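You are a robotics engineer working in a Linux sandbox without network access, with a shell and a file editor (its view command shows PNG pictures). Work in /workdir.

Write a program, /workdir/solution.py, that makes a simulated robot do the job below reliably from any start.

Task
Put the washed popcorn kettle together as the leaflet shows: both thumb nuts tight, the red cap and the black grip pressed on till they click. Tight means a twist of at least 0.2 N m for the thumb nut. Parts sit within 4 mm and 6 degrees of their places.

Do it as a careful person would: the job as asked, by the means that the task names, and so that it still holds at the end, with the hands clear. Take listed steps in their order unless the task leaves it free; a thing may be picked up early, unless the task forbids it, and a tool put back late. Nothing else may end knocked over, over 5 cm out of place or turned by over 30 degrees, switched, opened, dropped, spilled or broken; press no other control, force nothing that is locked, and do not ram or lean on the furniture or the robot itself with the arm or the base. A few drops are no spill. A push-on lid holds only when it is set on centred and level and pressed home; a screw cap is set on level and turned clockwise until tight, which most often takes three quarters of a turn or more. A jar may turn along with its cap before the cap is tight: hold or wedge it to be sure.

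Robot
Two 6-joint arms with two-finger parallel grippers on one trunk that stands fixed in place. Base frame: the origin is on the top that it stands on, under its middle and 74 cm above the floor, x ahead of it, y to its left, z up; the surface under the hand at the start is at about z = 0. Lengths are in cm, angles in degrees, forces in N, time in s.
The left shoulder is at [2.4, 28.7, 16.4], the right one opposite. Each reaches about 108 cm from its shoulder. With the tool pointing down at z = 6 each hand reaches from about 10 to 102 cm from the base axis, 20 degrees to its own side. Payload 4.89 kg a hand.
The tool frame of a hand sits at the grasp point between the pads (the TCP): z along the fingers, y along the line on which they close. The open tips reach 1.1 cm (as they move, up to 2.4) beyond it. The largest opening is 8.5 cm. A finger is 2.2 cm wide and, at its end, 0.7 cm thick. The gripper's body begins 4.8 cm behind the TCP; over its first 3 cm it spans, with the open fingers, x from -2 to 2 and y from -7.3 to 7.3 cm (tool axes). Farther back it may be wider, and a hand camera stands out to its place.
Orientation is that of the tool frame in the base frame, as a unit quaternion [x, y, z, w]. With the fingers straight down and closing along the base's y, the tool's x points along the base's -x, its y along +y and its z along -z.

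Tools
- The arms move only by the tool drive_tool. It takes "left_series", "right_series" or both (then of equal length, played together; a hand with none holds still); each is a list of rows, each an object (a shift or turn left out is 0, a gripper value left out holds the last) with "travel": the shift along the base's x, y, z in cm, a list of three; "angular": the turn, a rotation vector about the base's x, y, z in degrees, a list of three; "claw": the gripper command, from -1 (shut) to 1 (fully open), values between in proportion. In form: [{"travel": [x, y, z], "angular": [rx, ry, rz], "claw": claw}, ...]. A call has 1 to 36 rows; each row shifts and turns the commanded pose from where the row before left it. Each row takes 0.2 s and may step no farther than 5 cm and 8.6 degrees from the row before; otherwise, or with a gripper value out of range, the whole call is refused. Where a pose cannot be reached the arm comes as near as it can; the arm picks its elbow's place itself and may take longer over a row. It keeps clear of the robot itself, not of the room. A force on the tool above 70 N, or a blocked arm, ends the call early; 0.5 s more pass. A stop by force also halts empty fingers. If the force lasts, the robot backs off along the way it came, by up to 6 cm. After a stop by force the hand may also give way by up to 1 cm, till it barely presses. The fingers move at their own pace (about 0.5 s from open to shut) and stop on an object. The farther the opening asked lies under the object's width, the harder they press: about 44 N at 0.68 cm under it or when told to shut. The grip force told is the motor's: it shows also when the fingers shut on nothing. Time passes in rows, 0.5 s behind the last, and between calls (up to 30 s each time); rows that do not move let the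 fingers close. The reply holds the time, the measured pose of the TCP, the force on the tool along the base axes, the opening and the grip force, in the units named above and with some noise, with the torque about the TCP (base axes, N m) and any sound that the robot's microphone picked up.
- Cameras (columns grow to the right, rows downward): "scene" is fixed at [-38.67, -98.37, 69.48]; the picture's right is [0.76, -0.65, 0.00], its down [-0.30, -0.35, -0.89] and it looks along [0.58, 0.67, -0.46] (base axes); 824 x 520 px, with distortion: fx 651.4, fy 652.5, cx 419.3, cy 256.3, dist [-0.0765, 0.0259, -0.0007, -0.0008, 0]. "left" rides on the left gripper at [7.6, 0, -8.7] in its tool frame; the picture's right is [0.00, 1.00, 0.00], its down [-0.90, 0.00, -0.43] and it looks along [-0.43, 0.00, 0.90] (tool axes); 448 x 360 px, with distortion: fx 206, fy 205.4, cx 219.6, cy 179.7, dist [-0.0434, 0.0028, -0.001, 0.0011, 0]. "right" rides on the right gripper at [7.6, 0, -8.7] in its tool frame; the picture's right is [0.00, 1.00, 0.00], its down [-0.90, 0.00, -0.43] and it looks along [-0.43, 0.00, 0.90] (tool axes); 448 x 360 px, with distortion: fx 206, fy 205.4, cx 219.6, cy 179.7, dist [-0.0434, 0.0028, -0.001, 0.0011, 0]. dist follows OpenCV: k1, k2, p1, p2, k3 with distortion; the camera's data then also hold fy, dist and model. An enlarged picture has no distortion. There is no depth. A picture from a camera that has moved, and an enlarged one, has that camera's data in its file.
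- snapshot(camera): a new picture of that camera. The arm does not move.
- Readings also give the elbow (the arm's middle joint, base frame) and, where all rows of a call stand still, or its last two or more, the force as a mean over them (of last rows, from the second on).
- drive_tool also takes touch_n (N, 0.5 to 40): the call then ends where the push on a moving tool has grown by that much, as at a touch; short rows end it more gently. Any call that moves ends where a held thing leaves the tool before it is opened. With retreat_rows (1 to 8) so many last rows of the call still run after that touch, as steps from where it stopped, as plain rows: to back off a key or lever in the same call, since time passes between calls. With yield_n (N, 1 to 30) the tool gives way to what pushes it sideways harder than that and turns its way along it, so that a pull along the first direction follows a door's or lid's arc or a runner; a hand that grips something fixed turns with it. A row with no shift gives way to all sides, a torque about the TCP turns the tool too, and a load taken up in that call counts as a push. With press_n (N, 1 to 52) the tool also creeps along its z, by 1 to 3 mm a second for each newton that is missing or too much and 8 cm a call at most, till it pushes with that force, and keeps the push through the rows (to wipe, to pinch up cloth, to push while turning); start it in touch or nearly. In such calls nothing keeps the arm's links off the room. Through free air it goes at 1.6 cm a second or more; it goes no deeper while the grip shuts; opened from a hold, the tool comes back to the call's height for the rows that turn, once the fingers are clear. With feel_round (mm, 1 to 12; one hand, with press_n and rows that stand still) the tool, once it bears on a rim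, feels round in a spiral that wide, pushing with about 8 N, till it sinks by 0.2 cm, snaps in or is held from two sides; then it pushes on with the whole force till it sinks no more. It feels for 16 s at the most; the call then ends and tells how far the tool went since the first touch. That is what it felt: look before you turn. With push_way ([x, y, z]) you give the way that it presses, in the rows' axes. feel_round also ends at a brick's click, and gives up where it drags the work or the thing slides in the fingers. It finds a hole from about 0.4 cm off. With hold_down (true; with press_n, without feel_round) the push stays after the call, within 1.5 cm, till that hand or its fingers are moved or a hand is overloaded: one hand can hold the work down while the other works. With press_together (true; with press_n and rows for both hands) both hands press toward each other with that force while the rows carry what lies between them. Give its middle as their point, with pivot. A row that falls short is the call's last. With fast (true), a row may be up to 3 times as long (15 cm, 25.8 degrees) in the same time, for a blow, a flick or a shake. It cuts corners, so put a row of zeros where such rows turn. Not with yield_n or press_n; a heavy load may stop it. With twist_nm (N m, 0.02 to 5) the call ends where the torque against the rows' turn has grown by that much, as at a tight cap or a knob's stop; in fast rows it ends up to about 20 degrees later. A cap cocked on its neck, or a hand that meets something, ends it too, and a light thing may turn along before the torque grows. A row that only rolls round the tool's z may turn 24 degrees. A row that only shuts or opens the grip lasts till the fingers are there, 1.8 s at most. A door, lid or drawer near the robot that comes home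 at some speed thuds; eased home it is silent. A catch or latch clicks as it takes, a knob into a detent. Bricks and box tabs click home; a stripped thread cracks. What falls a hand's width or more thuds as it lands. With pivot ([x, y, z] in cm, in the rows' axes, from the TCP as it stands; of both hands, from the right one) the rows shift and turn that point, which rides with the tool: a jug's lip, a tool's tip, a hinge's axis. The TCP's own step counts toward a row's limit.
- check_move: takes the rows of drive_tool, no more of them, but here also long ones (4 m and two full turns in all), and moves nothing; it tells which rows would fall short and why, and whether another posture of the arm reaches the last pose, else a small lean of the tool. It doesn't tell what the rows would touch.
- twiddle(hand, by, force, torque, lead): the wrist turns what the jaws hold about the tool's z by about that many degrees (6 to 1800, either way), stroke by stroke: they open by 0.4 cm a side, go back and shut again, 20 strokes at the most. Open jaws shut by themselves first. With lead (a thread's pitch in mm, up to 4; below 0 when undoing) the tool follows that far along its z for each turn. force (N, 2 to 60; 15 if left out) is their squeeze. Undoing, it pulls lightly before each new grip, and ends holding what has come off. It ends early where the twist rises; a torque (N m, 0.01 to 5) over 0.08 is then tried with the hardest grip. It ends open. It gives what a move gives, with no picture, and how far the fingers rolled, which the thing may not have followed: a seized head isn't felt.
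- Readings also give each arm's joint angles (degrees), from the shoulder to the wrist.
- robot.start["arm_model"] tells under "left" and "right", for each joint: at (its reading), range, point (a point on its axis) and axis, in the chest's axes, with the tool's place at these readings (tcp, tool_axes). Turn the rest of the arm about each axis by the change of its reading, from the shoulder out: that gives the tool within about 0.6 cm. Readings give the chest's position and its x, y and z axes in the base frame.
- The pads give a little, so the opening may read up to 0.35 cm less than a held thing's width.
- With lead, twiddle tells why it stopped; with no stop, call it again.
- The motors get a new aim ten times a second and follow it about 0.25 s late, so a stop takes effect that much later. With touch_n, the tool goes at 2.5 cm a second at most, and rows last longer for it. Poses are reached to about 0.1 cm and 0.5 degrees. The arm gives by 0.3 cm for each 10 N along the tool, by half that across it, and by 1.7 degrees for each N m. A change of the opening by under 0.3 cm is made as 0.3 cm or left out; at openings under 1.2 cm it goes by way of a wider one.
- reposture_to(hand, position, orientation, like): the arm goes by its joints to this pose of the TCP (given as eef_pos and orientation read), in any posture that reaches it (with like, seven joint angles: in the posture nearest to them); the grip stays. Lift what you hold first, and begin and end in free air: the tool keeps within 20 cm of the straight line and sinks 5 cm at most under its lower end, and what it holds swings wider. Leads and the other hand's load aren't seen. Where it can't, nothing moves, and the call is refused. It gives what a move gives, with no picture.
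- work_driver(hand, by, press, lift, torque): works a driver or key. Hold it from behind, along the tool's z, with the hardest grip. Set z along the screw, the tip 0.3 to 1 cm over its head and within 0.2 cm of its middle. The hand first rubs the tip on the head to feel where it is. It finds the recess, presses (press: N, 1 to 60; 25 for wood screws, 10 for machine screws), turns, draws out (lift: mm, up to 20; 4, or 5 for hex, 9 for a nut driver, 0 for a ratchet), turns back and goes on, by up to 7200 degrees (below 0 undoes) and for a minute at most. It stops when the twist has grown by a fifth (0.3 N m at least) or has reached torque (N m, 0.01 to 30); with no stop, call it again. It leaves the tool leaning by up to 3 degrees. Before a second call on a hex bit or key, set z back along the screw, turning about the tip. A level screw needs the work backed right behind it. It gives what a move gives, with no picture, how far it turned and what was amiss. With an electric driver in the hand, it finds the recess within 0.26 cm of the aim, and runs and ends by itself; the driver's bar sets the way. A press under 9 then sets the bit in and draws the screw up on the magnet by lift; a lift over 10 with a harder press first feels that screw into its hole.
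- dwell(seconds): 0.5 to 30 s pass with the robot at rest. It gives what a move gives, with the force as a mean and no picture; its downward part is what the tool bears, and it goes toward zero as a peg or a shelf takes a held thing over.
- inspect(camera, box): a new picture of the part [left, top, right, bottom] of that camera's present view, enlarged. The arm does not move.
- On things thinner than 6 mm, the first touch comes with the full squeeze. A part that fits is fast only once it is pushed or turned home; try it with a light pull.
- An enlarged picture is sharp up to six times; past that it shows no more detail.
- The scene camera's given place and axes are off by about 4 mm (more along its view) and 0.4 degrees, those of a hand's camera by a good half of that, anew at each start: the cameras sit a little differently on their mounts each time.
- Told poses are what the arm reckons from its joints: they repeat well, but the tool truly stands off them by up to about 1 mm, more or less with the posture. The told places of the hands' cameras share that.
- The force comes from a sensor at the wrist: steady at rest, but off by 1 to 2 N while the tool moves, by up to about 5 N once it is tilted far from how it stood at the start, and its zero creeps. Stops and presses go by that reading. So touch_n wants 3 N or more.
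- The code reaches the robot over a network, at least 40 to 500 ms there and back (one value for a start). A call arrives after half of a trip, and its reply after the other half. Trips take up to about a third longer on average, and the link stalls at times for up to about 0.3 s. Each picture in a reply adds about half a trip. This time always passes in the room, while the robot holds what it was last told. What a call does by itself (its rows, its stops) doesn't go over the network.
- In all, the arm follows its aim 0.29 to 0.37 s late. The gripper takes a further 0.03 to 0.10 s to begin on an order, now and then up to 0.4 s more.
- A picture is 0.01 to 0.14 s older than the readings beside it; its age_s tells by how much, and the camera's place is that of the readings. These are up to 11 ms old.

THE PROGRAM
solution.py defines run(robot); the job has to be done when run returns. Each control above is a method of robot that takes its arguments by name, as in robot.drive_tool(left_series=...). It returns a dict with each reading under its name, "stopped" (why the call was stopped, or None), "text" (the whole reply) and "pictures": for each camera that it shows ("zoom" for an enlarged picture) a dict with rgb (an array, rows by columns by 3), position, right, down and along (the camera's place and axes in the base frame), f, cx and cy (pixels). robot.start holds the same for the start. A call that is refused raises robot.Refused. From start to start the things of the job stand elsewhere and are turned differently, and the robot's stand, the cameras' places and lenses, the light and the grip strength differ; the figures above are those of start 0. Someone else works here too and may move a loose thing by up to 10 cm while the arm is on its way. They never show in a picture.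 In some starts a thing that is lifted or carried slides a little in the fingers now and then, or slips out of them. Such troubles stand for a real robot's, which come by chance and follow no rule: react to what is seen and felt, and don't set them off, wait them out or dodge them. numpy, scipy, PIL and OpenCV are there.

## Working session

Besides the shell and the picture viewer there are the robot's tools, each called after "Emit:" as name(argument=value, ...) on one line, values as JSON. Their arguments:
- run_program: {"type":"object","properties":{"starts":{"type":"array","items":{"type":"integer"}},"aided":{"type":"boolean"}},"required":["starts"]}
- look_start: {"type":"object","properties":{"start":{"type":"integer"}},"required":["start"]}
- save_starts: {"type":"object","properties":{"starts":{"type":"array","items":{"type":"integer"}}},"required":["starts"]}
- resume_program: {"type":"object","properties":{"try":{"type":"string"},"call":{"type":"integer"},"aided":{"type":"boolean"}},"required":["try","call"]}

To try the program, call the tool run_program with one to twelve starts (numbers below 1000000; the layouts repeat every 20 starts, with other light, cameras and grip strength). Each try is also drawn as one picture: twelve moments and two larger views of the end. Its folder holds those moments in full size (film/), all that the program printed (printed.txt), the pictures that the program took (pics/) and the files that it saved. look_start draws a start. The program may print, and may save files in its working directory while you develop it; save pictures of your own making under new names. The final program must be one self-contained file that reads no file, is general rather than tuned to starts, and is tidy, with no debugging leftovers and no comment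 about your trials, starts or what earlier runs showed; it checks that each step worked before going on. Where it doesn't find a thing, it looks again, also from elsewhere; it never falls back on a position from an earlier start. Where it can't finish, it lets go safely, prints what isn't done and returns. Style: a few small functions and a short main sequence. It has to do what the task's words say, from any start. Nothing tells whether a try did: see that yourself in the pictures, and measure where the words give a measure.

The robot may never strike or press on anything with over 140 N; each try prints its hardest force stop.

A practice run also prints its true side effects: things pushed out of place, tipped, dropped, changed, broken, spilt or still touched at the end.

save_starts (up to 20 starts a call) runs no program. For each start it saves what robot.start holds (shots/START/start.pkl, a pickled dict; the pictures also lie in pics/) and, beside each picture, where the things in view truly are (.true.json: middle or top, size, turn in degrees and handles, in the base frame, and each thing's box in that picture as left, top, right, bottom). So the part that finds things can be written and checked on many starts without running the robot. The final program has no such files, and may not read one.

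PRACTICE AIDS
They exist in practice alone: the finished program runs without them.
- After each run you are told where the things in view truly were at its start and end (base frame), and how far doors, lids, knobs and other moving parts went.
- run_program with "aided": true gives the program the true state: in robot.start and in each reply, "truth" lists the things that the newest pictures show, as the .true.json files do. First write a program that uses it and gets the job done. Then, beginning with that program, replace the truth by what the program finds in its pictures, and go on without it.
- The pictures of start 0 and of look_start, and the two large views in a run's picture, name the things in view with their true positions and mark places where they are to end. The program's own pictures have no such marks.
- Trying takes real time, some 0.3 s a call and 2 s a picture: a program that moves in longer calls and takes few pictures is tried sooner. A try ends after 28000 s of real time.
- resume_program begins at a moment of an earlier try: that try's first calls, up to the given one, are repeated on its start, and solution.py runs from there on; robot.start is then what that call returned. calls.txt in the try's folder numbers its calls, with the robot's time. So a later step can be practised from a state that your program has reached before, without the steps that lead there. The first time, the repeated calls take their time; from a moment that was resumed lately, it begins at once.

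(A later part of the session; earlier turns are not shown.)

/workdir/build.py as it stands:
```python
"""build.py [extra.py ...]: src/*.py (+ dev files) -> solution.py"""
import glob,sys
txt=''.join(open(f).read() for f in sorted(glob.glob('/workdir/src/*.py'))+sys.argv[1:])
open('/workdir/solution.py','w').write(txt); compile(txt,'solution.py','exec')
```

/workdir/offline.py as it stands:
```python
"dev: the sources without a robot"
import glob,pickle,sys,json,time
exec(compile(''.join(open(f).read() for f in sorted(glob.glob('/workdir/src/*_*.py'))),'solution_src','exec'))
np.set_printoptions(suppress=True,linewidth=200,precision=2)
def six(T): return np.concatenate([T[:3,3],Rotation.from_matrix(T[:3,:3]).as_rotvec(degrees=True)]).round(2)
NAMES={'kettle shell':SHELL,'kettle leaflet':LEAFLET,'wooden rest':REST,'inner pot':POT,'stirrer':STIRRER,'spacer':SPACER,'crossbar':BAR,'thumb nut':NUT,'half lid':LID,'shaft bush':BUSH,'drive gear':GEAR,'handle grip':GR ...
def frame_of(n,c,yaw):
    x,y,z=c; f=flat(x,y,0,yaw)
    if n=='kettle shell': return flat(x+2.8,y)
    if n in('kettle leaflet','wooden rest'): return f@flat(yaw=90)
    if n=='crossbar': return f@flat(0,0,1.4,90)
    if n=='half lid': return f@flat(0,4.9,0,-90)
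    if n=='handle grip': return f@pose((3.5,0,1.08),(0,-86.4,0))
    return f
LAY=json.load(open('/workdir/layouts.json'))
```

```bash
cd /workdir && cat src/h_hands.py src/i_steps.py exp/log.py
```

```text
# ---------------------------------------------------------------- taking, carrying and setting down

FREE = (0.3, 0.3, 0.3, 3, 3, 3)     # the play of a held thing's pose
HOPS = sorted((np.array([0.12 * (i + j / 2), 0.104 * j, 0]) for i in range(-2, 3) for j in range(-2, 3)), key=norm)[:19]


@dataclass
class Seat:
    """Where a thing is to rest, with the heights above that at which it meets something that it must slip over or into."""
    place: np.ndarray
    entries: tuple = ()
    guide: np.ndarray = None        # the pose of what it meets first, if that may stand off the place

    @property
    def rise(self):
        return max(self.entries, default=1) + 4

    def places(self, kind):
        return np.array([self.place @ flat(yaw=yaw) for yaw in range(0, 360, kind.period or 15)])


def holds(arm, kind):
    return max(kind.width - 0.5, kind.width / 2) < arm.opening < kind.width + 0.35


def open_for(kind):
    return kind.width + 1.6


def tip_height(kind, tools):
    """How low the fingertips come at each tool pose, open or shut on a thing of this kind."""
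    corners = np.vstack([oblong(1.1, opening / 2 + 0.7, fingertip(opening)) for opening in (kind.width, open_for(kind))])
    return (tools[:, 2, :3] @ corners.T).min(1) + tools[:, 2, 3]


def placings(arm, thing, hold, seat):
    """The poses at its seat that an arm, so holding a thing, is free to give it; best first."""
    places = seat.places(thing.kind)
    places = places[tip_height(thing.kind, places @ inv(hold)) > -0.2]
    tools = places @ inv(hold)
    cost = strain(arm, [tools, raised(tools, seat.rise), backed(tools, HOVER)], thing.kind.width + 1, [thing])
    return places[np.argsort(cost)[:np.isfinite(cost).sum()]]


def grasp_options(room, thing, frame, seat):
    """Arms and tool poses that take a thing lying at this pose and can bring it to the seat."""
    kind, tools = thing.kind, frame @ thing.kind.grasps
    at_seat = np.min([np.where(tip_height(kind, there) > 0.05, lean(there), np.inf) for there in seat.places(kind)[:, None] @ kind.grasps], 0)
    fine = (tip_height(kind, tools) > 0.05) & (at_seat < 1.5) & (lean(tools) < 0.6)
    return list(islice(choices(room, tools[fine], open_for(kind), [thing], (at_seat + 0.2 * tip_height(kind, tools))[fine],
                               lambda arm, tool: len(placings(arm, thing, inv(tool) @ frame, seat))), 5))


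def open_spots(room, thing):
    """A few other spots on the table that have room for a thing; best if far from all other things and near to this one."""
    spots = grid(((26, -50), (53, 33)), 2).reshape(-1, 3)
    others = np.vstack([apply(other.pose, other.kind.cloud) for other in room.things if other is not thing])
    way, free = norm(spots - thing.pose[:3, 3], axis=1), cKDTree(others[:, :2]).query(spots[:, :2])[0]
    merit = np.where((way > 4) & (free > thing.kind.size / 2 + 1.5), np.minimum(free, 14) - 0.05 * way, 0)
    for _ in range(4):
        best = merit.argmax()
        if merit[best] > 0:
            yield spots[best]
        merit[norm(spots - spots[best], axis=1) < 10] = 0


def moves(room, thing, seat):
    """Options for taking a thing, each with where it is to go.

    First comes its seat, then a way of lying on the open table from which it can go to its seat, then any other.
    """
    kind, second_best = thing.kind, []
    stagings = [flat(*spot, yaw) @ centred(kind, rest) for rest in kind.rests if lowest(kind, rest) < 0.5
                for spot in open_spots(room, thing) for yaw in ([0] if turns_freely(kind, rest) else range(0, 360, 45))]
    for goal in [seat, *map(Seat, stagings)]:
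        options = [(*option, goal) for option in grasp_options(room, thing, thing.pose, goal)]
        if options and (goal is seat or grasp_options(room, thing, goal.place, seat)):
            yield from options
        else:
            second_best += options
    yield from second_best


def passing_over(options, count):
    """The same options, with the first so many put last."""
    first = list(islice(options, count))
    yield from options
    yield from first


def close_on(arm, thing, tool):
    """Go in, shut the fingers on a thing and see how it lies in them; tells whether they have it."""
    if not arm.move(tool, touch_n=8):
        return False
    arm.settle(tool)
    arm.jaws(0)
    outline, pictures = thing.kind.outline, [arm.picture(widened(thing.pose, thing.kind.cloud, 0.4))]
    frame, found = fit(outline, pictures, thing.pose, (0.2, 0.2, 0, 0, 0, 3))
    if found > 0.4 and holds(arm, thing.kind):
        arm.part, arm.hold, arm.seen = thing, inv(arm.tool) @ frame, inv(arm.tool) @ fit(outline, pictures, frame, FREE)[0]
    return arm.part is thing


def take(thing, options):
    """Pick a thing up by the first of these options that there is a way to; gives the arm and where it is to go."""
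    kind, before = thing.kind, thing.pose
    arm, planned, goal = approach(options, open_for(kind))
    if not look_closely(arm, thing):
        thing.pose = None
        raise Trouble("it is not where it was seen")
    if on_table(thing):
        thing.home = thing.pose
    if norm((thing.pose - before)[:3, 2]) + abs((thing.pose - before)[2, 3]) > 0.35:
        raise Trouble("it lies otherwise than it seemed")
    alike = kind.grasps[np.isclose(kind.grasps[:, 2], (inv(before) @ planned)[2]).all(1)]
    tool = min(thing.pose @ alike, key=lambda other: norm(step_between(planned, other)))
    arm.move(backed(tool, HOVER))
    if not close_on(arm, thing, tool):
        arm.jaws(open_for(kind))
        arm.move(backed(arm.aim, HOVER), pace=1.5)
        raise Trouble("the fingers did not get it")
    lifted = raised(arm.aim, 3 if on_table(thing) else 17 - thing.pose[2, 3])
    if not arm.move(lifted if arm.can_reach(lifted) else backed(arm.aim, HOVER), pace=1.5):
        raise Trouble("it could not be lifted")
    return arm, goal


def has_slid(arm):
    """Look whether the held thing has moved in the fingers, and if so note how it lies in them now."""
    kind, before = arm.part.kind, arm.tool @ arm.seen
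    picture = arm.picture(widened(before, kind.cloud, 0.4))
    now, found = fit(kind.outline, [picture], before, FREE)
    if found < 0.6:
        picture = arm.picture(widened(before, kind.cloud, 3))
        starts = [arm.tool @ pose((0, 0, 1.5), (0, angle, 0)) @ flat(z=-1.5) @ arm.seen for angle in range(-20, 21, 4)]
        slid = slide(kind.outline, picture, starts, 3, 0.12, arm.tool[:3, ::2].T)
        fits = [fit(kind.outline, [picture], start, FREE) for start in (before, slid)]
        now, found = fits[int(fits[1][1] > fits[0][1] + 0.1)]
    if found < 0.6 or not holds(arm, kind):
        raise Trouble("it has slid too far in the fingers")
    moved = norm(picture.project(apply(now, kind.cloud)) - picture.project(apply(before, kind.cloud)), axis=1)
    if np.median(moved) < 0.06 * picture.pixels_per_cm(middle_of(kind, now)):
        return False
    arm.hold, arm.seen = inv(arm.tool) @ now @ inv(arm.seen) @ arm.hold, inv(arm.tool) @ now
    return True


def sink(arm, height):
    """Go straight down to a height, pushing lightly for as long as that helps; tells how far above it the tool stays."""
    for touch in (4, 6, 6, 6, 6):
        before = arm.tool[2, 3]
        if arm.move(raised(arm.aim, height - arm.aim[2, 3]), pace=0.25, touch_n=touch) or before - arm.tool[2, 3] < 0.03:
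            break
    return arm.tool[2, 3] - height


def thread(arm, tool, entry):
    """Get past an entry above this tool pose, hopping sideways where it is held up; gives the hop that did it."""
    held_up = not arm.move(raised(tool, entry + 0.5), touch_n=5)
    for hop in HOPS:
        if not holds(arm, arm.part.kind):
            break
        if held_up:
            arm.move(raised(arm.aim, 0.5))
        arm.settle(raised(shifted(tool, hop), arm.aim[2, 3] - tool[2, 3]))
        held_up = sink(arm, tool[2, 3] + max(entry - 0.7, 0.25)) > 0.12
        if not held_up:
            return hop
    return None


def lower(arm, place, seat):
    """Lower the held thing onto the table, or through its entries till it bears on its seat; tells whether it got there."""
    tool = place @ inv(arm.hold)
    if not seat.entries:
        arm.move(raised(tool, 0.1), pace=0.25, touch_n=5)
        return True
    aside = np.zeros(3) if seat.guide is None else (seat.guide - place)[:3, 3] * (1, 1, 0)
    for entry in seat.entries:
        hop = thread(arm, shifted(tool, aside), entry)
        if hop is None:
            return False
        tool, aside = shifted(tool, hop), np.zeros(3)
    return 0.2 < sink(arm, tool[2, 3] - 0.6) < 1.6 and holds(arm, arm.part.kind)


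def release(arm, place):
    thing, arm.part = arm.part, None
    thing.pose = place
    if on_table(thing):
        thing.home = place
    arm.jaws(thing.kind.width + 1)
    arm.move(backed(arm.aim, HOVER), pace=1.5)


def hover(arm, seat):
    """Bring the held thing over its seat; gives the pose that it is to have there."""
    for place in placings(arm, arm.part, arm.hold, seat)[:4]:
        with suppress(NoWay):
            arm.travel(raised(place, seat.rise) @ inv(arm.hold), place @ inv(arm.hold))
            return place
    raise Trouble("there is no way to its seat")


def line_up(arm, seat):
    """Hover over the seat, and again whenever the thing is then seen to lie otherwise in the fingers."""
    for _ in range(5):
        place = hover(arm, seat)
        if not has_slid(arm):
            return place
    raise Trouble("it keeps sliding in the fingers")


def set_down(arm, seat):
    """Put the held thing on its seat and let go; if it slips out on the last bit, it may well be there too."""
    for _ in range(2):
        place, level = line_up(arm, seat), arm.aim[2, 3]
        if lower(arm, place, seat) or not holds(arm, arm.part.kind):
            return release(arm, seat.place)
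        arm.move(raised(arm.aim, level - arm.aim[2, 3]), pace=1.5)
    raise Trouble("it does not go onto its seat")


def put_back(arm):
    """Set what a hand still holds down on the table again; if it has dropped out, it counts as lost near the hand."""
    thing = arm.part
    lying_so = raised(centred(thing.kind, thing.home), -lowest(thing.kind, thing.home))
    spots = [shifted(lying_so, spot) for spot in open_spots(arm.room, thing)]
    for leeway, home in product((0, 1, 3), [thing.home, *spots] if thing.kind.size > 10 else [*spots, thing.home]):
        with suppress(Trouble):
            if holds(arm, thing.kind):
                place = raised(hover(arm, Seat(raised(home, leeway))), -leeway)
                lower(arm, place, Seat(place))
                return release(arm, place)
    if holds(arm, thing.kind):
        raise Trouble(f"the {thing.kind.name} can't be put back")
    arm.part, thing.pose, thing.home = None, None, arm.tool


# ---------------------------------------------------------------- the steps

def mark_on(room, thing, kind=None, at=(0, 0)):
    """The pose on the table's level of a thing, or of a feature of it, from a close look."""
    mark = Thing(kind or thing.kind, thing.pose @ flat(*at))
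    if not sight(room, mark):
        if on_table(mark):
            thing.pose = None
        raise Trouble(f"the {mark.kind.name} is not to be seen")
    return flat(*mark.pose[:2, 3], 0, yaw_of(mark.pose))


def between(left, right):
    """The level pose midway between two marks, with its y toward the first."""
    across = left[:2, 3] - right[:2, 3]
    return flat(*(left + right)[:2, 3] / 2, 0, np.degrees(np.arctan2(-across[0], across[1])))


def confirm(room, thing):
    """See that a thing sits where it was set."""
    place = thing.pose
    if not sight(room, thing):
        thing.pose = None
        raise Trouble("it is not on its seat")
    if apart(thing.pose, place) > 0.35 or (thing.kind.period > 90 and abs(yaw_of(inv(place) @ thing.pose)) > 4):
        raise Trouble("it sits askew")


def recover(room):
    """Empty the hands, and find again what is lost, looking first where it was last."""
    for arm in room.arms:
        if arm.part:
            put_back(arm)
    for thing in room.things:
        if thing.pose is None:
            find(room, [thing], sorted(OVERVIEWS[:6], key=lambda view: apart(view[1], thing.home)) + OVERVIEWS[6:])


def fit_on(room, thing, find_seat):
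    """Bring a thing to its seat; try again after a trouble, and in another way after two."""
    room.heard, troubles = "", 0
    for _ in range(14):
        try:
            seat = find_seat() if on_table(thing) else Seat(thing.home)
            set_down(*take(thing, passing_over(moves(room, thing, seat), troubles // 2)))
            if not on_table(thing):
                return confirm(room, thing)
            troubles = 0
        except Trouble as trouble:
            print(f"{thing.kind.name}: {trouble}")
            troubles += 1
            recover(room)
    raise Trouble(f"the {thing.kind.name} could not be fitted")


def screw_down(room, nut):
    """Turn a nut that sits on its stud's thread till the twist has risen; tells whether it is down and tight."""
    tools = nut.pose @ grasps(NUT.width, 0.4, tilts=(0,))
    arm, tool = approach(choices(room, tools, open_for(NUT), [nut]), open_for(NUT))
    stop = ""
    if arm.move(tool, touch_n=8):
        arm.settle(tool)
        stops = (arm.read(room.robot.twiddle(hand=arm.side, by=1800, force=15, torque=0.3, lead=1)) for _ in range(5))
        stop = next(filter(None, stops), "")
        nut.pose = raised(nut.pose, max(arm.tool[2, 3] - tool[2, 3], NUT_HOME - nut.pose[2, 3]))
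    arm.aim = arm.tool
    arm.jaws(open_for(NUT))
    arm.move(backed(arm.aim, HOVER), pace=1.5)
    return "torque asked for" in stop and nut.pose[2, 3] < NUT_HOME + 0.25


def press_home(room, thing):
    """Press on a thing's top with shut fingertips, harder and harder; tells whether it has clicked."""
    top = apply(thing.pose, thing.kind.cloud)[:, 2].max() + fingertip(0)
    tools = np.array([pointing((*thing.pose[:2, 3], top), yaw) for yaw in range(0, 360, 30)])
    arm, tool = approach(choices(room, tools, 0, [thing]), 0)
    arm.settle(raised(tool, 1.5))
    if sink(arm, top - 1) > 0.2:
        for force in range(16, 53, 4):
            if "snap" not in room.heard:
                arm.drive([STILL] * 8, press_n=force)
    arm.aim = arm.tool
    arm.move(raised(arm.aim, HOVER), pace=0.7)
    return "snap" in room.heard


def fasten(room, thing, action):
    if not any(action(room, thing) for _ in range(3)):
        raise Trouble(f"the {thing.kind.name} could not be fastened")


def steps_for(room):
    """The things that the survey must know, and the leaflet's steps: each a part, how to find its seat, and how to fasten it."""
    shell, leaflet, pot, bar, *lids, stirrer, grip, gear = room.expect(SHELL, LEAFLET, POT, BAR, LID, LID, STIRRER, GRIP, GEAR)
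    nuts, (cap, bush), spacers = room.expect(NUT, NUT), room.expect(CAP, BUSH), room.expect(SPACER, SPACER)

    def stud(at):
        return mark_on(room, shell, STUD, at)

    def shaft():
        return mark_on(room, stirrer, SHAFT)

    def lid_seat(yaw):
        return Seat(between(*[mark_on(room, nut) for nut in nuts]) @ flat(z=9.7, yaw=yaw), (0.9,))

    return (shell, leaflet, bar), [
        (pot, lambda: Seat(raised(mark_on(room, shell), 2.2), (6.8, 4.8)), None),
        (stirrer, lambda: Seat(raised(mark_on(room, pot), 2.5), (7.9, 2.3)), None),
        *[(spacer, lambda at=at: Seat(raised(stud(at), 9.0), (3.3,)), None) for spacer, at in zip(spacers, STUDS)],
        (bar, lambda: Seat(raised(between(*map(stud, STUDS)), 10.6), (4.5, 1.72), guide=shaft()), None),
        *[(nut, lambda at=at: Seat(raised(stud(at), NUT_HOME + 0.58), (0.64,)), screw_down) for nut, at in zip(nuts, STUDS)],
        *[(lid, lambda yaw=yaw: lid_seat(yaw), None) for lid, yaw in zip(lids, (0, 180))],
        (bush, lambda: Seat(raised(shaft(), 11.1), (4.0,)), None),
        (gear, lambda: Seat(raised(shaft(), 12.5), (2.6,)), None),
        (grip, lambda: Seat(raised(mark_on(room, shell, HANDLE_PEG, PEG), 6.9), (2.13,)), press_home),
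        (cap, lambda: Seat(raised(shaft(), 14.25), (0.85,)), press_home)]


def stand_clear(room):
    """Set down what is still held, and take both hands away."""
    for arm in sorted(room.arms, key=lambda arm: arm.parked):
        with suppress(Trouble, room.robot.Refused):
            if arm.part:
                put_back(arm)
            arm.travel(arm.park)


def run(robot):
    room = Room(robot)
    landmarks, steps = steps_for(room)
    try:
        survey(room, *landmarks)
        while steps:
            thing, find_seat, action = steps[0]
            fit_on(room, thing, find_seat)
            if action:
                fasten(room, thing, action)
            steps.pop(0)
        print("The kettle is put together.")
    except (Trouble, robot.Refused) as trouble:
        print(f"Stopped: {trouble}. Not done: {', '.join(step[0].kind.name for step in steps)}.")
    stand_clear(room)
import pickle,time,traceback
np.set_printoptions(suppress=True,linewidth=200,precision=2)
def six(T): return np.concatenate([T[:3,3],Rotation.from_matrix(T[:3,:3]).as_rotvec(degrees=True)]).round(2)
TN={SHELL:'kettle shell',LEAFLET:'kettle leaflet',POT:'inner pot',STIRRER:'stirrer',SPACER:'spacer',BAR:'crossbar',NUT:'thumb nut',LID:'half lid',BUSH:'shaft bush',GEAR:'drive gear',GRIP:'handle grip',CAP:'shaft cap'}
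class Spy:
    def __init__(s,robot): s.r=robot; s.start=robot.start; s.Refused=robot.Refused; s.n=0; s.t=0; s.truth=[]; s.last={}
    def __getattr__(s,name):
        def call(**k):
            s.n+=1; r=getattr(s.r,name)(**k); s.t=r.get('t',s.t)
            if r.get('truth'): s.truth=r['truth']
            if name=='check_move':
                if 'every row' not in r['text']: say('  check_move:',r['text'][:200])
                return r
            if 'right_force' in r: s.last=r
            if r.get('heard'): say('  HEARD',r['heard'])
            if r['stopped'] and 'as much as was asked' not in r['stopped']: say('  STOPPED',name,r['stopped'][:220])
            if name=='twiddle': say('  twiddle',r.get('fingers rolled'),r.get('strokes'),r[k['hand']+'_eef_pos'],r[k['hand']+'_force'])
            if 'press_n' in k: a='left' if 'left_series' in k else 'right'; say('  press',k['press_n'],r[a+'_eef_pos'],r[a+'_force'],r[a+'_wrist_torque'])
            return r
        return call
SPY=None; RECS=[]; T0=time.time()
def say(*a): print('%3d %4.0f'%(SPY.n,SPY.t),*a)
def true_of(kind,frame):
    c=middle_of(kind,frame); T=[u for u in SPY.truth if u['name']==TN.get(kind)]
    if not T: return ''
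    u=min(T,key=lambda u:norm(u['centre']-c)); return 'true-c %s yaw %s tilt %s'%((u['centre']-c).round(1),u['yaw'],u['tilt'])
def wrap_(name,after,before=None,cls=None):
    f=getattr(cls,name) if cls else globals()[name]
    def g(*a,**k):
        m=before(*a,**k) if before else None
        try: r=f(*a,**k)
        except Trouble as e: say('  !',name,type(e).__name__,e); raise
        if after: after(r,m,*a,**k)
        return r
    setattr(cls,name,g) if cls else globals().__setitem__(name,g)
def _pic(r,m,arm,around=None): r.n,r.tool,r.opening,r.wood,r.side=SPY.n,arm.tool,arm.opening,arm.wood,arm.side
wrap_('picture',_pic,cls=Arm)
def rec(tag,kind,p,frame,res,**k): RECS.append(dict(tag=tag,kind=kind.name,n=p.n,cam=p.pose,tool=p.tool,opening=p.opening,wood=p.wood,start=frame,frame=res[0],found=res[1],truth=SPY.truth,**k))
def _refine(r,m,kind,p,frame,reach,sway):
    rec('refine',kind,p,frame,r,reach=reach); d=step_between(frame,r[0])
    say('   see',p.side[0],kind.name,'%.2f'%r[1],'at',six(r[0])[:3],'yaw %.1f tilt %.0f n %d'%(yaw_of(r[0]),tilt_of(r[0]),len(Trace(p,kind.outline,r[0]).points)),'d',d[0][:2],'%.1f'%d[1][2],true_of(kind,r[0]) if r[1]>.5 else '')
wrap_('refine',_refine)
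KIND={k.outline:k for k in list(TN)}
def _fit(r,m,outline,pics,frame,play,*a,**k):
    if 'camera_play' in k: say('  calib %.2f'%r[1],six(r[0]))
    elif not a and outline in KIND:
        rec('free' if play is FREE else 'shut',KIND[outline],pics[0],frame,r); say('   free' if play is FREE else '   shut','%.2f'%r[1],'w',pics[0].opening,six(inv(frame)@r[0]))
wrap_('fit',_fit)
wrap_('calibrate',lambda r,m,arm,shell: say('  mount',arm.side,six(arm.mount),'%.4f'%np.linalg.det(arm.mount)))
wrap_('table_edge',lambda r,m,p: say('edge',r))
wrap_('travel',lambda r,m,arm,goal,*a: say('  travel',arm.side[0],goal[:3,3].round(),'lean %d'%(180-tilt_of(goal)),'%.0fs'%(SPY.t-m)) if SPY.t-m>9 else 0,lambda *a:SPY.t,cls=Arm)
wrap_('fit_on',None,lambda room,thing,f: say('=====',thing.kind.name,thing.pose[:2,3].round(1),'real %.0f'%(time.time()-T0)))
def _take(r,m,thing,o):
    r,goal=r; say('  took',r.side,'lean %d/%d'%(180-tilt_of(r.tool),180-tilt_of(inv(r.hold))),'hold',six(r.hold)[:3],'w',r.opening)
    if not goal.entries: say('  >> STAGING',goal.place[:2,3],'tilt %.0f -> %.0f'%(tilt_of(thing.pose),tilt_of(goal.place)))
wrap_('take',_take)
wrap_('has_slid',lambda r,m,arm: say('  SLID' if r else '  firm',six(inv(m)@arm.hold) if r else '','w',arm.opening),lambda arm:arm.hold)
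wrap_('sink',lambda r,m,arm,h: say('    sink %.2f'%r,arm.tool[:3,3],'F',SPY.last[arm.side+'_force'],'calls',SPY.n-m),lambda *a:SPY.n)
wrap_('thread',lambda r,m,arm,tool,e: say('  thread',e,'hop',r))
wrap_('lower',lambda r,m,arm,place,seat: say('  lower',r,'part-seat',(arm.tool@arm.hold-place)[:3,3]))
for n in ('screw_down','press_home','sight'): wrap_(n,lambda r,m,room,thing,n=n: say(' ',n,thing.kind.name,r) if n!='sight' or not r else 0)
for n in ('put_back','find'): wrap_(n,None,lambda *a,n=n: say('  >>',n))
_run=run
def run(robot):
    global SPY
    SPY=Spy(robot)
    try: _run(SPY)
    except Exception: traceback.print_exc()
    pickle.dump(RECS,open('recs.pkl','wb')); say('END real %.0f cpu %.0f'%(time.time()-T0,time.process_time()))
```

```bash
cd /workdir && (python3 mock.py 0 1 2 3 4 5 6 7 8 9 > /tmp/mA.txt 2>&1 & python3 mock.py 10 11 12 13 14 15 16 17 18 19 > /tmp/mB.txt 2>&1; wait); cat /tmp/mA.txt /tmp/mB.txt
```

```text
The kettle is put together.
0 cpu 19 robot 514 pot:r0/0 stir:r15/14 spac:r14/15 spac:r15/14 cros:r0/0 nut:r15/14 nut:r45/44 lid:l15/15 lid:l0/0 bush:r14/15 gear:l15/14 grip:l18/75 cap:r15/14
The kettle is put together.
1 cpu 18 robot 525 pot:l0/0 stir:r15/14 spac:r14/14 spac:r15/15 cros:r0/0 nut:r0/0 nut:r29/30 lid:l30/30 lid:l0/0 bush:r14/14 gear:l15/14 grip:l18/75 cap:r30/30
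The kettle is put together.
2 cpu 22 robot 542 pot:l0/0 stir:r14/15 spac:r30/29 spac:r0/0 cros:r0/0 nut:r14/14 nut:r15/14 lid:l0/0 lid:l0/0 bush:r30/29 gear:r15/15 grip:r41/45 cap:r15/14
The kettle is put together.
3 cpu 19 robot 568 pot:l0/0 stir:r15/14 spac:r29/29 spac:r0/0 cros:r0/0 nut:r0/0 nut:r14/14 lid:l15/14 lid:l0/0 bush:r30/29 gear:r15/14 grip:l18/75 cap:r15/14
The kettle is put together.
4 cpu 19 robot 513 pot:l0/0 stir:r15/14 spac:r0/0 spac:r0/0 cros:r19/19 nut:r14/14 nut:r15/14 lid:l30/29 lid:l0/0 bush:r15/14 gear:l15/15 grip:l41/45 cap:r15/14
The kettle is put together.
5 cpu 20 robot 543 pot:r0/0 stir:r30/29 spac:r0/0 spac:r15/14 cros:r0/0 nut:r15/14 nut:r0/0 lid:l30/29 lid:l0/0 bush:r15/14 gear:l0/0 grip:l48/134 grip:l18/75 cap:l15/14
The kettle is put together.
6 cpu 23 robot 554 pot:l0/0 stir:r15/14 spac:r14/15 spac:r0/0 cros:r20/20 nut:r0/0 nut:r15/14 lid:l0/0 lid:r30/29 bush:r30/29 gear:l15/14 grip:l41/45 cap:r14/15
The kettle is put together.
7 cpu 22 robot 523 pot:l0/0 stir:r15/14 spac:r15/14 spac:r30/29 cros:r0/0 nut:r0/0 nut:r14/14 lid:l30/30 lid:l0/0 bush:l0/0 gear:l15/14 grip:l41/45 cap:r0/0
The kettle is put together.
8 cpu 20 robot 543 pot:l0/0 stir:r14/14 spac:r0/0 spac:r0/0 cros:r19/19 nut:r15/14 nut:l0/0 lid:l15/15 lid:l0/0 bush:r0/0 gear:r15/14 grip:l26/60 cap:r0/0
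The kettle is put together.
9 cpu 18 robot 543 pot:l0/0 stir:r15/14 spac:r15/14 spac:r15/14 cros:r0/0 nut:r30/29 nut:r15/15 lid:l14/15 lid:l0/0 bush:r0/0 gear:l15/14 grip:l18/75 cap:r15/14
The kettle is put together.
10 cpu 20 robot 533 pot:l0/0 stir:r15/14 spac:r15/15 spac:r45/44 cros:r0/0 nut:r15/14 nut:r0/0 lid:r14/15 lid:r0/0 bush:r0/0 gear:l15/14 grip:l26/60 cap:r45/44
The kettle is put together.
11 cpu 20 robot 523 pot:l0/0 stir:r15/14 spac:r0/0 spac:r15/14 cros:r0/0 nut:r30/30 nut:l0/0 lid:l15/14 lid:l0/0 bush:r14/15 gear:l15/14 grip:l41/45 cap:r15/14
The kettle is put together.
12 cpu 23 robot 551 pot:l0/0 stir:r15/14 spac:r15/15 spac:r0/0 cros:r0/0 nut:r14/14 nut:r15/14 lid:l30/29 lid:l0/0 bush:r0/0 gear:r15/14 grip:l18/75 cap:r29/29
The kettle is put together.
13 cpu 19 robot 536 pot:r0/0 stir:r15/14 spac:r0/0 spac:r15/15 cros:r0/0 nut:r15/14 nut:r0/0 lid:l30/29 lid:l0/0 bush:r45/44 gear:l0/0 grip:l18/104 grip:l18/75 cap:r30/29
The kettle is put together.
14 cpu 20 robot 552 pot:r0/0 stir:r15/14 spac:r15/14 spac:r30/29 cros:r0/0 nut:r15/14 nut:r15/14 lid:l45/45 lid:l14/15 bush:r15/14 gear:l14/15 grip:r41/45 cap:r15/14
The kettle is put together.
15 cpu 18 robot 523 pot:l0/0 stir:r15/14 spac:r14/15 spac:r15/14 cros:r0/0 nut:r45/44 nut:r15/15 lid:l15/14 lid:l15/14 bush:r15/15 gear:l0/0 grip:l18/75 cap:l15/15
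The kettle is put together.
16 cpu 21 robot 544 pot:l0/0 stir:r15/14 spac:r15/14 spac:r0/0 cros:r0/0 nut:r0/0 nut:r0/0 lid:l15/15 lid:l0/0 bush:r14/14 gear:r14/15 grip:l41/45 cap:l15/15
The kettle is put together.
17 cpu 19 robot 546 pot:l0/0 stir:r15/15 spac:r0/0 spac:r15/14 cros:r0/0 nut:r15/14 nut:r30/29 lid:l15/14 lid:l0/0 bush:l30/29 gear:l45/44 grip:l18/75 cap:r15/14
The kettle is put together.
18 cpu 21 robot 548 pot:l0/0 stir:r15/14 spac:r0/0 spac:r0/0 cros:r0/0 nut:r15/14 nut:r15/14 lid:l14/14 lid:l0/0 bush:r15/14 gear:l45/44 grip:l18/75 cap:r45/44
The kettle is put together.
19 cpu 22 robot 537 pot:l0/0 stir:r15/14 spac:r14/15 spac:r0/0 cros:r0/0 nut:r15/14 nut:r0/0 lid:l15/14 lid:l0/0 bush:r15/14 gear:r15/14 grip:l18/75 cap:r30/29
```

```bash
cd /workdir && rm -rf /tmp/src_031 && cp -r src /tmp/src_031 && python3 build.py exp/log.py && cat sumr.sh
```

```text
#!/bin/bash
# dev: short summary of a run's tries
for d in runs/$1_start*; do echo "== ${d#runs/}: $(grep -c 'hop \[' $d/printed.txt) threads, $(grep -c SLID $d/printed.txt) slid, $(tail -1 $d/printed.txt)"; grep -E "^[a-zA-Z]|STOPPED|HEARD [^s]|check_move|STAGING|False|hop None" $d/printed.txt | grep -v "torque asked for" | cut -c1-${2:-130} | uniq -f2 | head -${3:-14}; done
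```

Emit:
run_program(starts=[113,116,117,118,130,121,122,123,124,125], aided=false)

```text
start 113: the program ran to its end; ended at 1250 s after 606 calls; force stops 0; side effects: none; picture: runs/031_start113/film.png
truly, at the start (base frame, cm): inner pot middle [62.8, 13.2, 4.1], turned 111.0 degrees; stirrer middle [29.2, -31.1, 6.3], turned -75.0 degrees; crossbar middle [45.5, -34.0, 1.7], turned -90.0 degrees; spacer middle [37.9, -57.7, 0.8], turned -49.0 degrees; half lid middle [10.0, 17.2, 1.5], turned 79.0 degrees; spacer middle [27.5, -43.7, 0.8], turned -39.0 degrees; half lid middle [34.8, 16.9, 1.5], turned -57.0 degrees; shaft bush middle [14.0, -48.5, 0.7], turned 65.0 degrees; drive gear middle [41.7, 32.0, 0.8], turned 136.0 degrees; thumb nut middle [12.3, -16.1, 0.8], turned -18.0 degrees; thumb nut middle [45.2, -54.5, 0.8], turned 155.0 degrees; shaft cap middle [21.4, -49.5, 0.9], turned -13.0 degrees; handle grip middle [20.3, 23.3, 1.3], turned -6.0 degrees; kettle shell middle [32.2, -7.0, 6.2], turned -90.0 degrees; pod stand leaflet middle [88.6, 22.0, 13.3], turned 90.0 degrees
truly, at the end (base frame, cm): inner pot middle [35.1, -7.0, 6.3], turned 81.0 degrees; stirrer middle [35.0, -7.0, 8.8], turned -90.0 degrees; crossbar middle [35.0, -7.0, 10.8], turned 90.0 degrees; spacer middle [35.0, -17.5, 9.8], turned 71.0 degrees; half lid middle [30.0, -7.0, 11.2], turned -90.0 degrees; half lid middle [39.8, -7.0, 11.2], turned 90.0 degrees; drive gear middle [35.0, -7.0, 13.3], turned 90.0 degrees; thumb nut middle [35.0, -17.4, 11.8], turned -54.0 degrees; thumb nut middle [35.0, 3.4, 11.8], turned -167.0 degrees; shaft cap middle [35.0, -7.0, 15.0], turned -101.0 degrees; handle grip middle [22.0, -7.0, 10.3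], turned 109.0 degrees
.01  0.01 -0.3  -0.  ]
531 1113   took left lean 18/75 hold [4.73 0.04 3.19] w 2.77
534 1122    free 0.87 w 2.77 [-0.14  0.06  0.03  1.01  1.5  -0.  ]
534 1122   firm  w 2.77
539 1130     sink 0.03 [22.89 -5.35 13.75] F [2.5, -0.1, -2.1] calls 1
539 1130   thread 2.13 hop [0. 0. 0.]
541 1134     sink 0.64 [22.91 -5.37 12.33] F [2.8, 0.2, -0.3] calls 2
541 1134   lower True part-seat [-0.01 -0.02  0.04]
544 1137    see l black grip 0.90 at [22.07 -6.82  6.9 ] yaw -0.0 tilt 0 n 144 d [0.11 0.14] -0.0 
553 1154     sink 0.98 [22.01 -6.82 16.3 ] F [0.5, 0.8, -0.1] calls 2
554 1156   press 16 [22.05, -6.83, 16.29] [-0.9, 1.9, 16.6] [0.06, 0.14, -0.02]
555 1159   press 20 [22.06, -6.82, 16.29] [-1.2, 2.5, 18.6] [0.0, 0.13, -0.02]
556 1161   press 24 [22.1, -6.82, 16.29] [-1.4, 3.9, 24.1] [0.01, 0.21, -0.02]
557 1164   press 28 [22.05, -6.85, 16.2] [-3.2, 3.6, 28.3] [0.15, 0.27, -0.01]
558 1166   HEARD snap
558 1166   press 32 [22.06, -6.84, 16.19] [-5.0, 6.8, 32.8] [0.21, 0.23, -0.03]
559 1169   press_home black grip True
559 1169 ===== red cap [ 21.2 -49.5] real 1785
563 1176    see l shaft 0.92 at [34.99 -7.04  2.5 ] yaw 0.4 tilt 0 n 109 d [-0.08  0.  ] 0.4 
568 1187   travel r [ 25. -47.   9.] lean 30 10s
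569 1187    see r red cap 0.96 at [ 21.35 -49.45   0.  ] yaw -0.5 tilt 0 n 76 d [ 0.14 -0.  ] -0.0 
569 1187    see r red cap 0.96 at [ 21.35 -49.45   0.  ] yaw -0.5 tilt 0 n 76 d [ 0.15 -0.  ] -0.0 
569 1187    see r red cap 0.44 at [ 22.06 -49.75   1.  ] yaw -21.0 tilt 90 n 70 d [-0.   -0.29] -20.5 
569 1187    see r red cap 0.50 at [ 21.38 -49.44   1.7 ] yaw 179.5 tilt 180 n 76 d [0.16 0.01] 0.0 
577 1199    shut 0.97 w 2.02 [-0.05  0.05  0.    0.    0.   -0.  ]
577 1199    free 0.97 w 2.02 [-0.01 -0.    0.02 -0.14  0.31 -0.  ]
579 1201   took right lean 30/30 hold [-0.76  0.03  3.02] w 2.02
582 1207    free 0.98 w 2.02 [ 0.02 -0.01 -0.01 -0.09  0.19 -0.  ]
582 1207   firm  w 2.02
586 1214     sink -0.01 [35.37 -7.77 17.48] F [0.7, 0.2, -1.8] calls 1
586 1214   thread 0.85 hop [0. 0. 0.]
588 1217     sink 0.63 [35.45 -7.75 17.27] F [0.9, -0.1, -0.8] calls 2
588 1217   lower True part-seat [0.05 0.04 0.03]
591 1220    see r red cap 0.96 at [35.01 -7.01 14.25] yaw 0.4 tilt 0 n 76 d [0.02 0.02] -0.0 
600 1236     sink 0.97 [35.05 -6.95 18.34] F [0.2, 0.2, -0.1] calls 2
601 1239   HEARD snap
601 1239   press 16 [35.09, -6.95, 18.2] [0.0, -0.8, 16.5] [-0.1, 0.1, 0.01]
602 1241   press_home red cap True
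The kettle is put together.
606 1250 END real 1903 cpu 47

start 116: the program ran to its end; ended at 1162 s after 621 calls; force stops 0; side effects: none; picture: runs/031_start116/film.png
truly, at the start (base frame, cm): inner pot middle [50.9, 29.6, 4.1], turned -98.0 degrees; stirrer middle [31.1, -22.8, 6.3], turned 64.0 degrees; crossbar middle [45.5, -24.0, 1.7], turned -90.0 degrees; spacer middle [6.9, -22.7, 0.8], turned -30.0 degrees; half lid middle [9.4, 15.3, 1.5], turned 35.0 degrees; spacer middle [42.6, -39.6, 0.8], turned 40.0 degrees; half lid middle [32.3, 26.3, 1.5], turned -84.0 degrees; shaft bush middle [36.4, -41.4, 0.7], turned 170.0 degrees; drive gear middle [22.7, 44.7, 0.8], turned -16.0 degrees; thumb nut middle [50.6, -42.3, 0.8], turned 136.0 degrees; thumb nut middle [49.7, -49.5, 0.8], turned 130.0 degrees; shaft cap middle [10.4, -14.5, 0.9], turned 4.0 degrees; handle grip middle [32.3, 40.7, 1.3], turned 165.0 degrees; kettle leaflet middle [64.2, -25.0, 13.3], turned -88.0 degrees; wooden rest middle [45.5, -24.0, 0.7], turned -90.0 degrees; kettle shell middle [32.2, 3.0, 6.2], turned -90.0 degrees
truly, at the end (base frame, cm): inner pot middle [35.0, 2.9, 6.3], turned -98.0 degrees; stirrer middle [34.9, 2.9, 8.8], turned 90.0 degrees; crossbar middle [35.0, 3.0, 10.8], turned -90.0 degrees; spacer middle [34.9, -7.5, 9.8], turned 180.0 degrees; half lid middle [39.8, 2.9, 11.2], turned 89.0 degrees; half lid middle [29.9, 2.9, 11.2], turned -90.0 degrees; drive gear middle [35.0, 2.9, 13.3], turned 0.0 degrees; thumb nut middle [34.9, -7.4, 11.8], turned 143.0 degrees; thumb nut middle [35.0, 13.4, 11.8], turned 174.0 degrees; shaft cap middle [34.9, 2.9, 15.0], turned 51.0 degrees; handle grip middle [22.0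, 3.0, 10.3], turned 59.0 degrees
 2.88 16.34] F [0.6, 0.5, 1.2] calls 2
561 1069   press 16 [21.97, 3.02, 16.32] [-1.0, 2.8, 15.4] [0.07, 0.16, -0.01]
562 1072   press 20 [21.94, 3.0, 16.31] [-1.1, 3.8, 20.9] [0.12, 0.12, 0.0]
563 1074   HEARD snap
563 1074   press 24 [21.94, 3.02, 16.2] [-3.8, 5.3, 23.9] [0.13, 0.14, 0.01]
564 1077   press_home black grip True
564 1077 ===== red cap [ 10.1 -14.5] real 1658
568 1083    see l shaft 0.95 at [34.89  2.87  2.5 ] yaw 0.7 tilt 0 n 109 d [-0.13 -0.1 ] 0.6 
572 1088    see l red cap 1.00 at [ 10.55 -14.77   0.  ] yaw -0.5 tilt 0 n 102 d [ 0.45 -0.25] -0.0 
572 1088    see l red cap 1.00 at [ 10.55 -14.77   0.  ] yaw -0.5 tilt 0 n 102 d [ 0.45 -0.25] -0.0 
572 1088    see l red cap 0.37 at [  9.71 -14.55   1.  ] yaw 166.3 tilt 90 n 127 d [-1.24 -0.02] 166.8 
572 1088    see l red cap 0.65 at [ 10.52 -14.77   1.7 ] yaw 179.5 tilt 180 n 102 d [ 0.41 -0.25] 0.0 
576 1096   ! take Trouble the fingers did not get it
red cap: the fingers did not get it
580 1101    see l shaft 0.94 at [34.91  2.88  2.5 ] yaw 1.0 tilt 0 n 109 d [-0.12 -0.09] 1.0 
584 1106    see l red cap 1.00 at [ 10.51 -14.77   0.  ] yaw -0.5 tilt 0 n 97 d [-0.04 -0.  ] -0.0 
584 1106    see l red cap 1.00 at [ 10.51 -14.77   0.  ] yaw -0.5 tilt 0 n 97 d [-0.04 -0.  ] -0.0 
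584 1106    see l red cap 0.39 at [  9.66 -15.2    1.  ] yaw -154.9 tilt 90 n 70 d [-1.74 -0.42] -154.4 
584 1106    see l red cap 0.62 at [ 10.48 -14.77   1.7 ] yaw 179.5 tilt 180 n 96 d [-0.08 -0.  ] 0.0 
590 1115    shut 1.00 w 1.98 [ 0.   -0.02  0.    0.    0.    0.  ]
590 1115    free 1.00 w 1.98 [ 0.02  0.   -0.01  0.08 -0.6  -0.  ]
592 1116   took left lean 14/14 hold [-0.31 -0.03  2.95] w 1.98
595 1120    free 0.95 w 1.98 [ 0.    0.02 -0.01 -0.06  0.22 -0.  ]
595 1120   firm  w 1.98
599 1127     sink 0.00 [35.16  3.22 17.43] F [0.3, 1.2, -0.4] calls 1
599 1127   thread 0.85 hop [0. 0. 0.]
601 1129     sink 0.61 [35.2   3.19 17.19] F [1.1, 1.5, 0.8] calls 2
601 1129   lower True part-seat [ 0.01 -0.02  0.01]
604 1132    see l red cap 1.00 at [34.9   2.9  14.25] yaw 1.0 tilt 0 n 98 d [-0.01  0.02] 0.0 
613 1147     sink 1.00 [34.9   2.89 18.37] F [0.2, -0.3, 1.1] calls 2
614 1149   press 16 [34.88, 2.89, 18.33] [-0.2, 1.2, 17.0] [0.02, 0.08, 0.0]
615 1151   press 20 [34.88, 2.87, 18.32] [-0.5, 2.0, 19.9] [0.04, 0.14, 0.0]
616 1154   HEARD snap
616 1154   press 24 [34.89, 2.92, 18.23] [-1.0, 2.3, 22.3] [0.07, 0.14, 0.0]
617 1156   press_home red cap True
The kettle is put together.
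621 1162 END real 1796 cpu 52

start 117: the program ran to its end; ended at 1405 s after 791 calls; force stops 0; side effects: none; picture: runs/031_start117/film.png
truly, at the start (base frame, cm): inner pot middle [47.6, 31.3, 4.1], turned -13.0 degrees; stirrer middle [26.1, -20.1, 6.3], turned -33.0 degrees; crossbar middle [45.5, -24.0, 1.7], turned -90.0 degrees; spacer middle [38.8, -25.7, 0.8], turned -179.0 degrees; half lid middle [8.3, 17.5, 1.5], turned 159.0 degrees; spacer middle [37.4, -40.3, 0.8], turned -51.0 degrees; half lid middle [30.4, 28.1, 1.5], turned -69.0 degrees; shaft bush middle [8.1, -0.1, 0.7], turned 141.0 degrees; drive gear middle [18.7, 41.7, 0.8], turned 81.0 degrees; thumb nut middle [27.4, -38.2, 0.8], turned -137.0 degrees; thumb nut middle [4.0, -31.1, 0.8], turned -85.0 degrees; shaft cap middle [32.9, -39.4, 0.9], turned -31.0 degrees; handle grip middle [37.2, 52.1, 1.3], turned -86.0 degrees; kettle leaflet middle [63.9, -24.0, 13.3], turned -90.0 degrees; wooden rest middle [45.5, -24.0, 0.7], turned -90.0 degrees
truly, at the end (base frame, cm): inner pot middle [35.0, 3.0, 6.3], turned -13.0 degrees; stirrer middle [35.0, 3.0, 8.8], turned -1.0 degrees; crossbar middle [35.0, 2.9, 10.8], turned -90.0 degrees; spacer middle [34.9, -7.4, 9.8], turned -104.0 degrees; half lid middle [39.9, 3.0, 11.2], turned 90.0 degrees; spacer middle [35.0, 13.4, 9.8], turned -156.0 degrees; half lid middle [30.0, 3.0, 11.2], turned -91.0 degrees; shaft bush middle [35.0, 3.0, 11.8], turned -129.0 degrees; drive gear middle [35.0, 3.0, 13.3], turned 178.0 degrees; thumb nut middle [35.0, 13.4, 11.8], turned 151.0 degrees; thumb nut middle [34.9, -7.4, 11.8], turned -110.0 degrees; shaft cap middle [35.0, 3.0, 15.0], turned -106.0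 degrees; handle grip middle [22.0, 3.0, 10.3], turned 77.0 degrees
n 146 d [-0.07 -0.04] 0.1 
711 1276    see l black grip 0.35 at [37.37 55.46  1.08] yaw 87.9 tilt 86 n 149 d [ 0.23 -0.12] -6.0 
719 1287    shut 0.92 w 2.76 [ 0.    0.01 -0.06 -0.44 -0.   -0.03]
719 1287    free 0.88 w 2.76 [ 0.02 -0.01 -0.   -0.06 -0.12  0.  ]
721 1288   took left lean 18/74 hold [4.72 0.01 3.2 ] w 2.76
724 1298   travel l [23.  5. 18.] lean 74 10s
725 1298    free 0.95 w 2.72 [-0.1   0.04 -0.06  0.78  2.77  0.01]
725 1298   firm  w 2.72
731 1307     sink -0.00 [22.93  4.71 13.72] F [-0.2, -1.8, 0.4] calls 1
731 1307   thread 2.13 hop [0. 0. 0.]
733 1310     sink 1.28 [22.91  4.69 12.97] F [-0.4, -2.0, 0.0] calls 2
733 1310   lower True part-seat [ 0.02 -0.03  0.68]
736 1313    see l black grip 0.97 at [22.16  3.33  6.9 ] yaw -0.2 tilt 0 n 146 d [0.17 0.23] -0.0 
743 1326     sink 1.02 [22.21  3.35 16.34] F [0.8, 0.9, 1.8] calls 2
744 1328   press 16 [22.2, 3.31, 16.3] [0.6, 2.3, 15.8] [-0.06, 0.1, -0.01]
745 1330   HEARD snap
745 1330   press 20 [22.16, 3.34, 16.2] [-3.2, 5.6, 21.5] [0.02, 0.12, -0.01]
746 1333   press_home black grip True
746 1333 ===== red cap [ 32.9 -39.5] real 1888
750 1340    see l shaft 0.98 at [35.01  2.95  2.5 ] yaw -1.0 tilt 0 n 109 d [ 0.03 -0.  ] -0.5 
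756 1350    see r red cap 0.93 at [ 32.93 -39.44   0.  ] yaw -0.5 tilt 0 n 96 d [0.04 0.03] -0.0 
756 1350    see r red cap 0.93 at [ 32.93 -39.44   0.  ] yaw -0.5 tilt 0 n 96 d [0.04 0.03] -0.0 
756 1350    see r red cap 0.38 at [ 32.11 -39.97   1.  ] yaw -146.0 tilt 90 n 69 d [-1.63 -0.49] -145.5 
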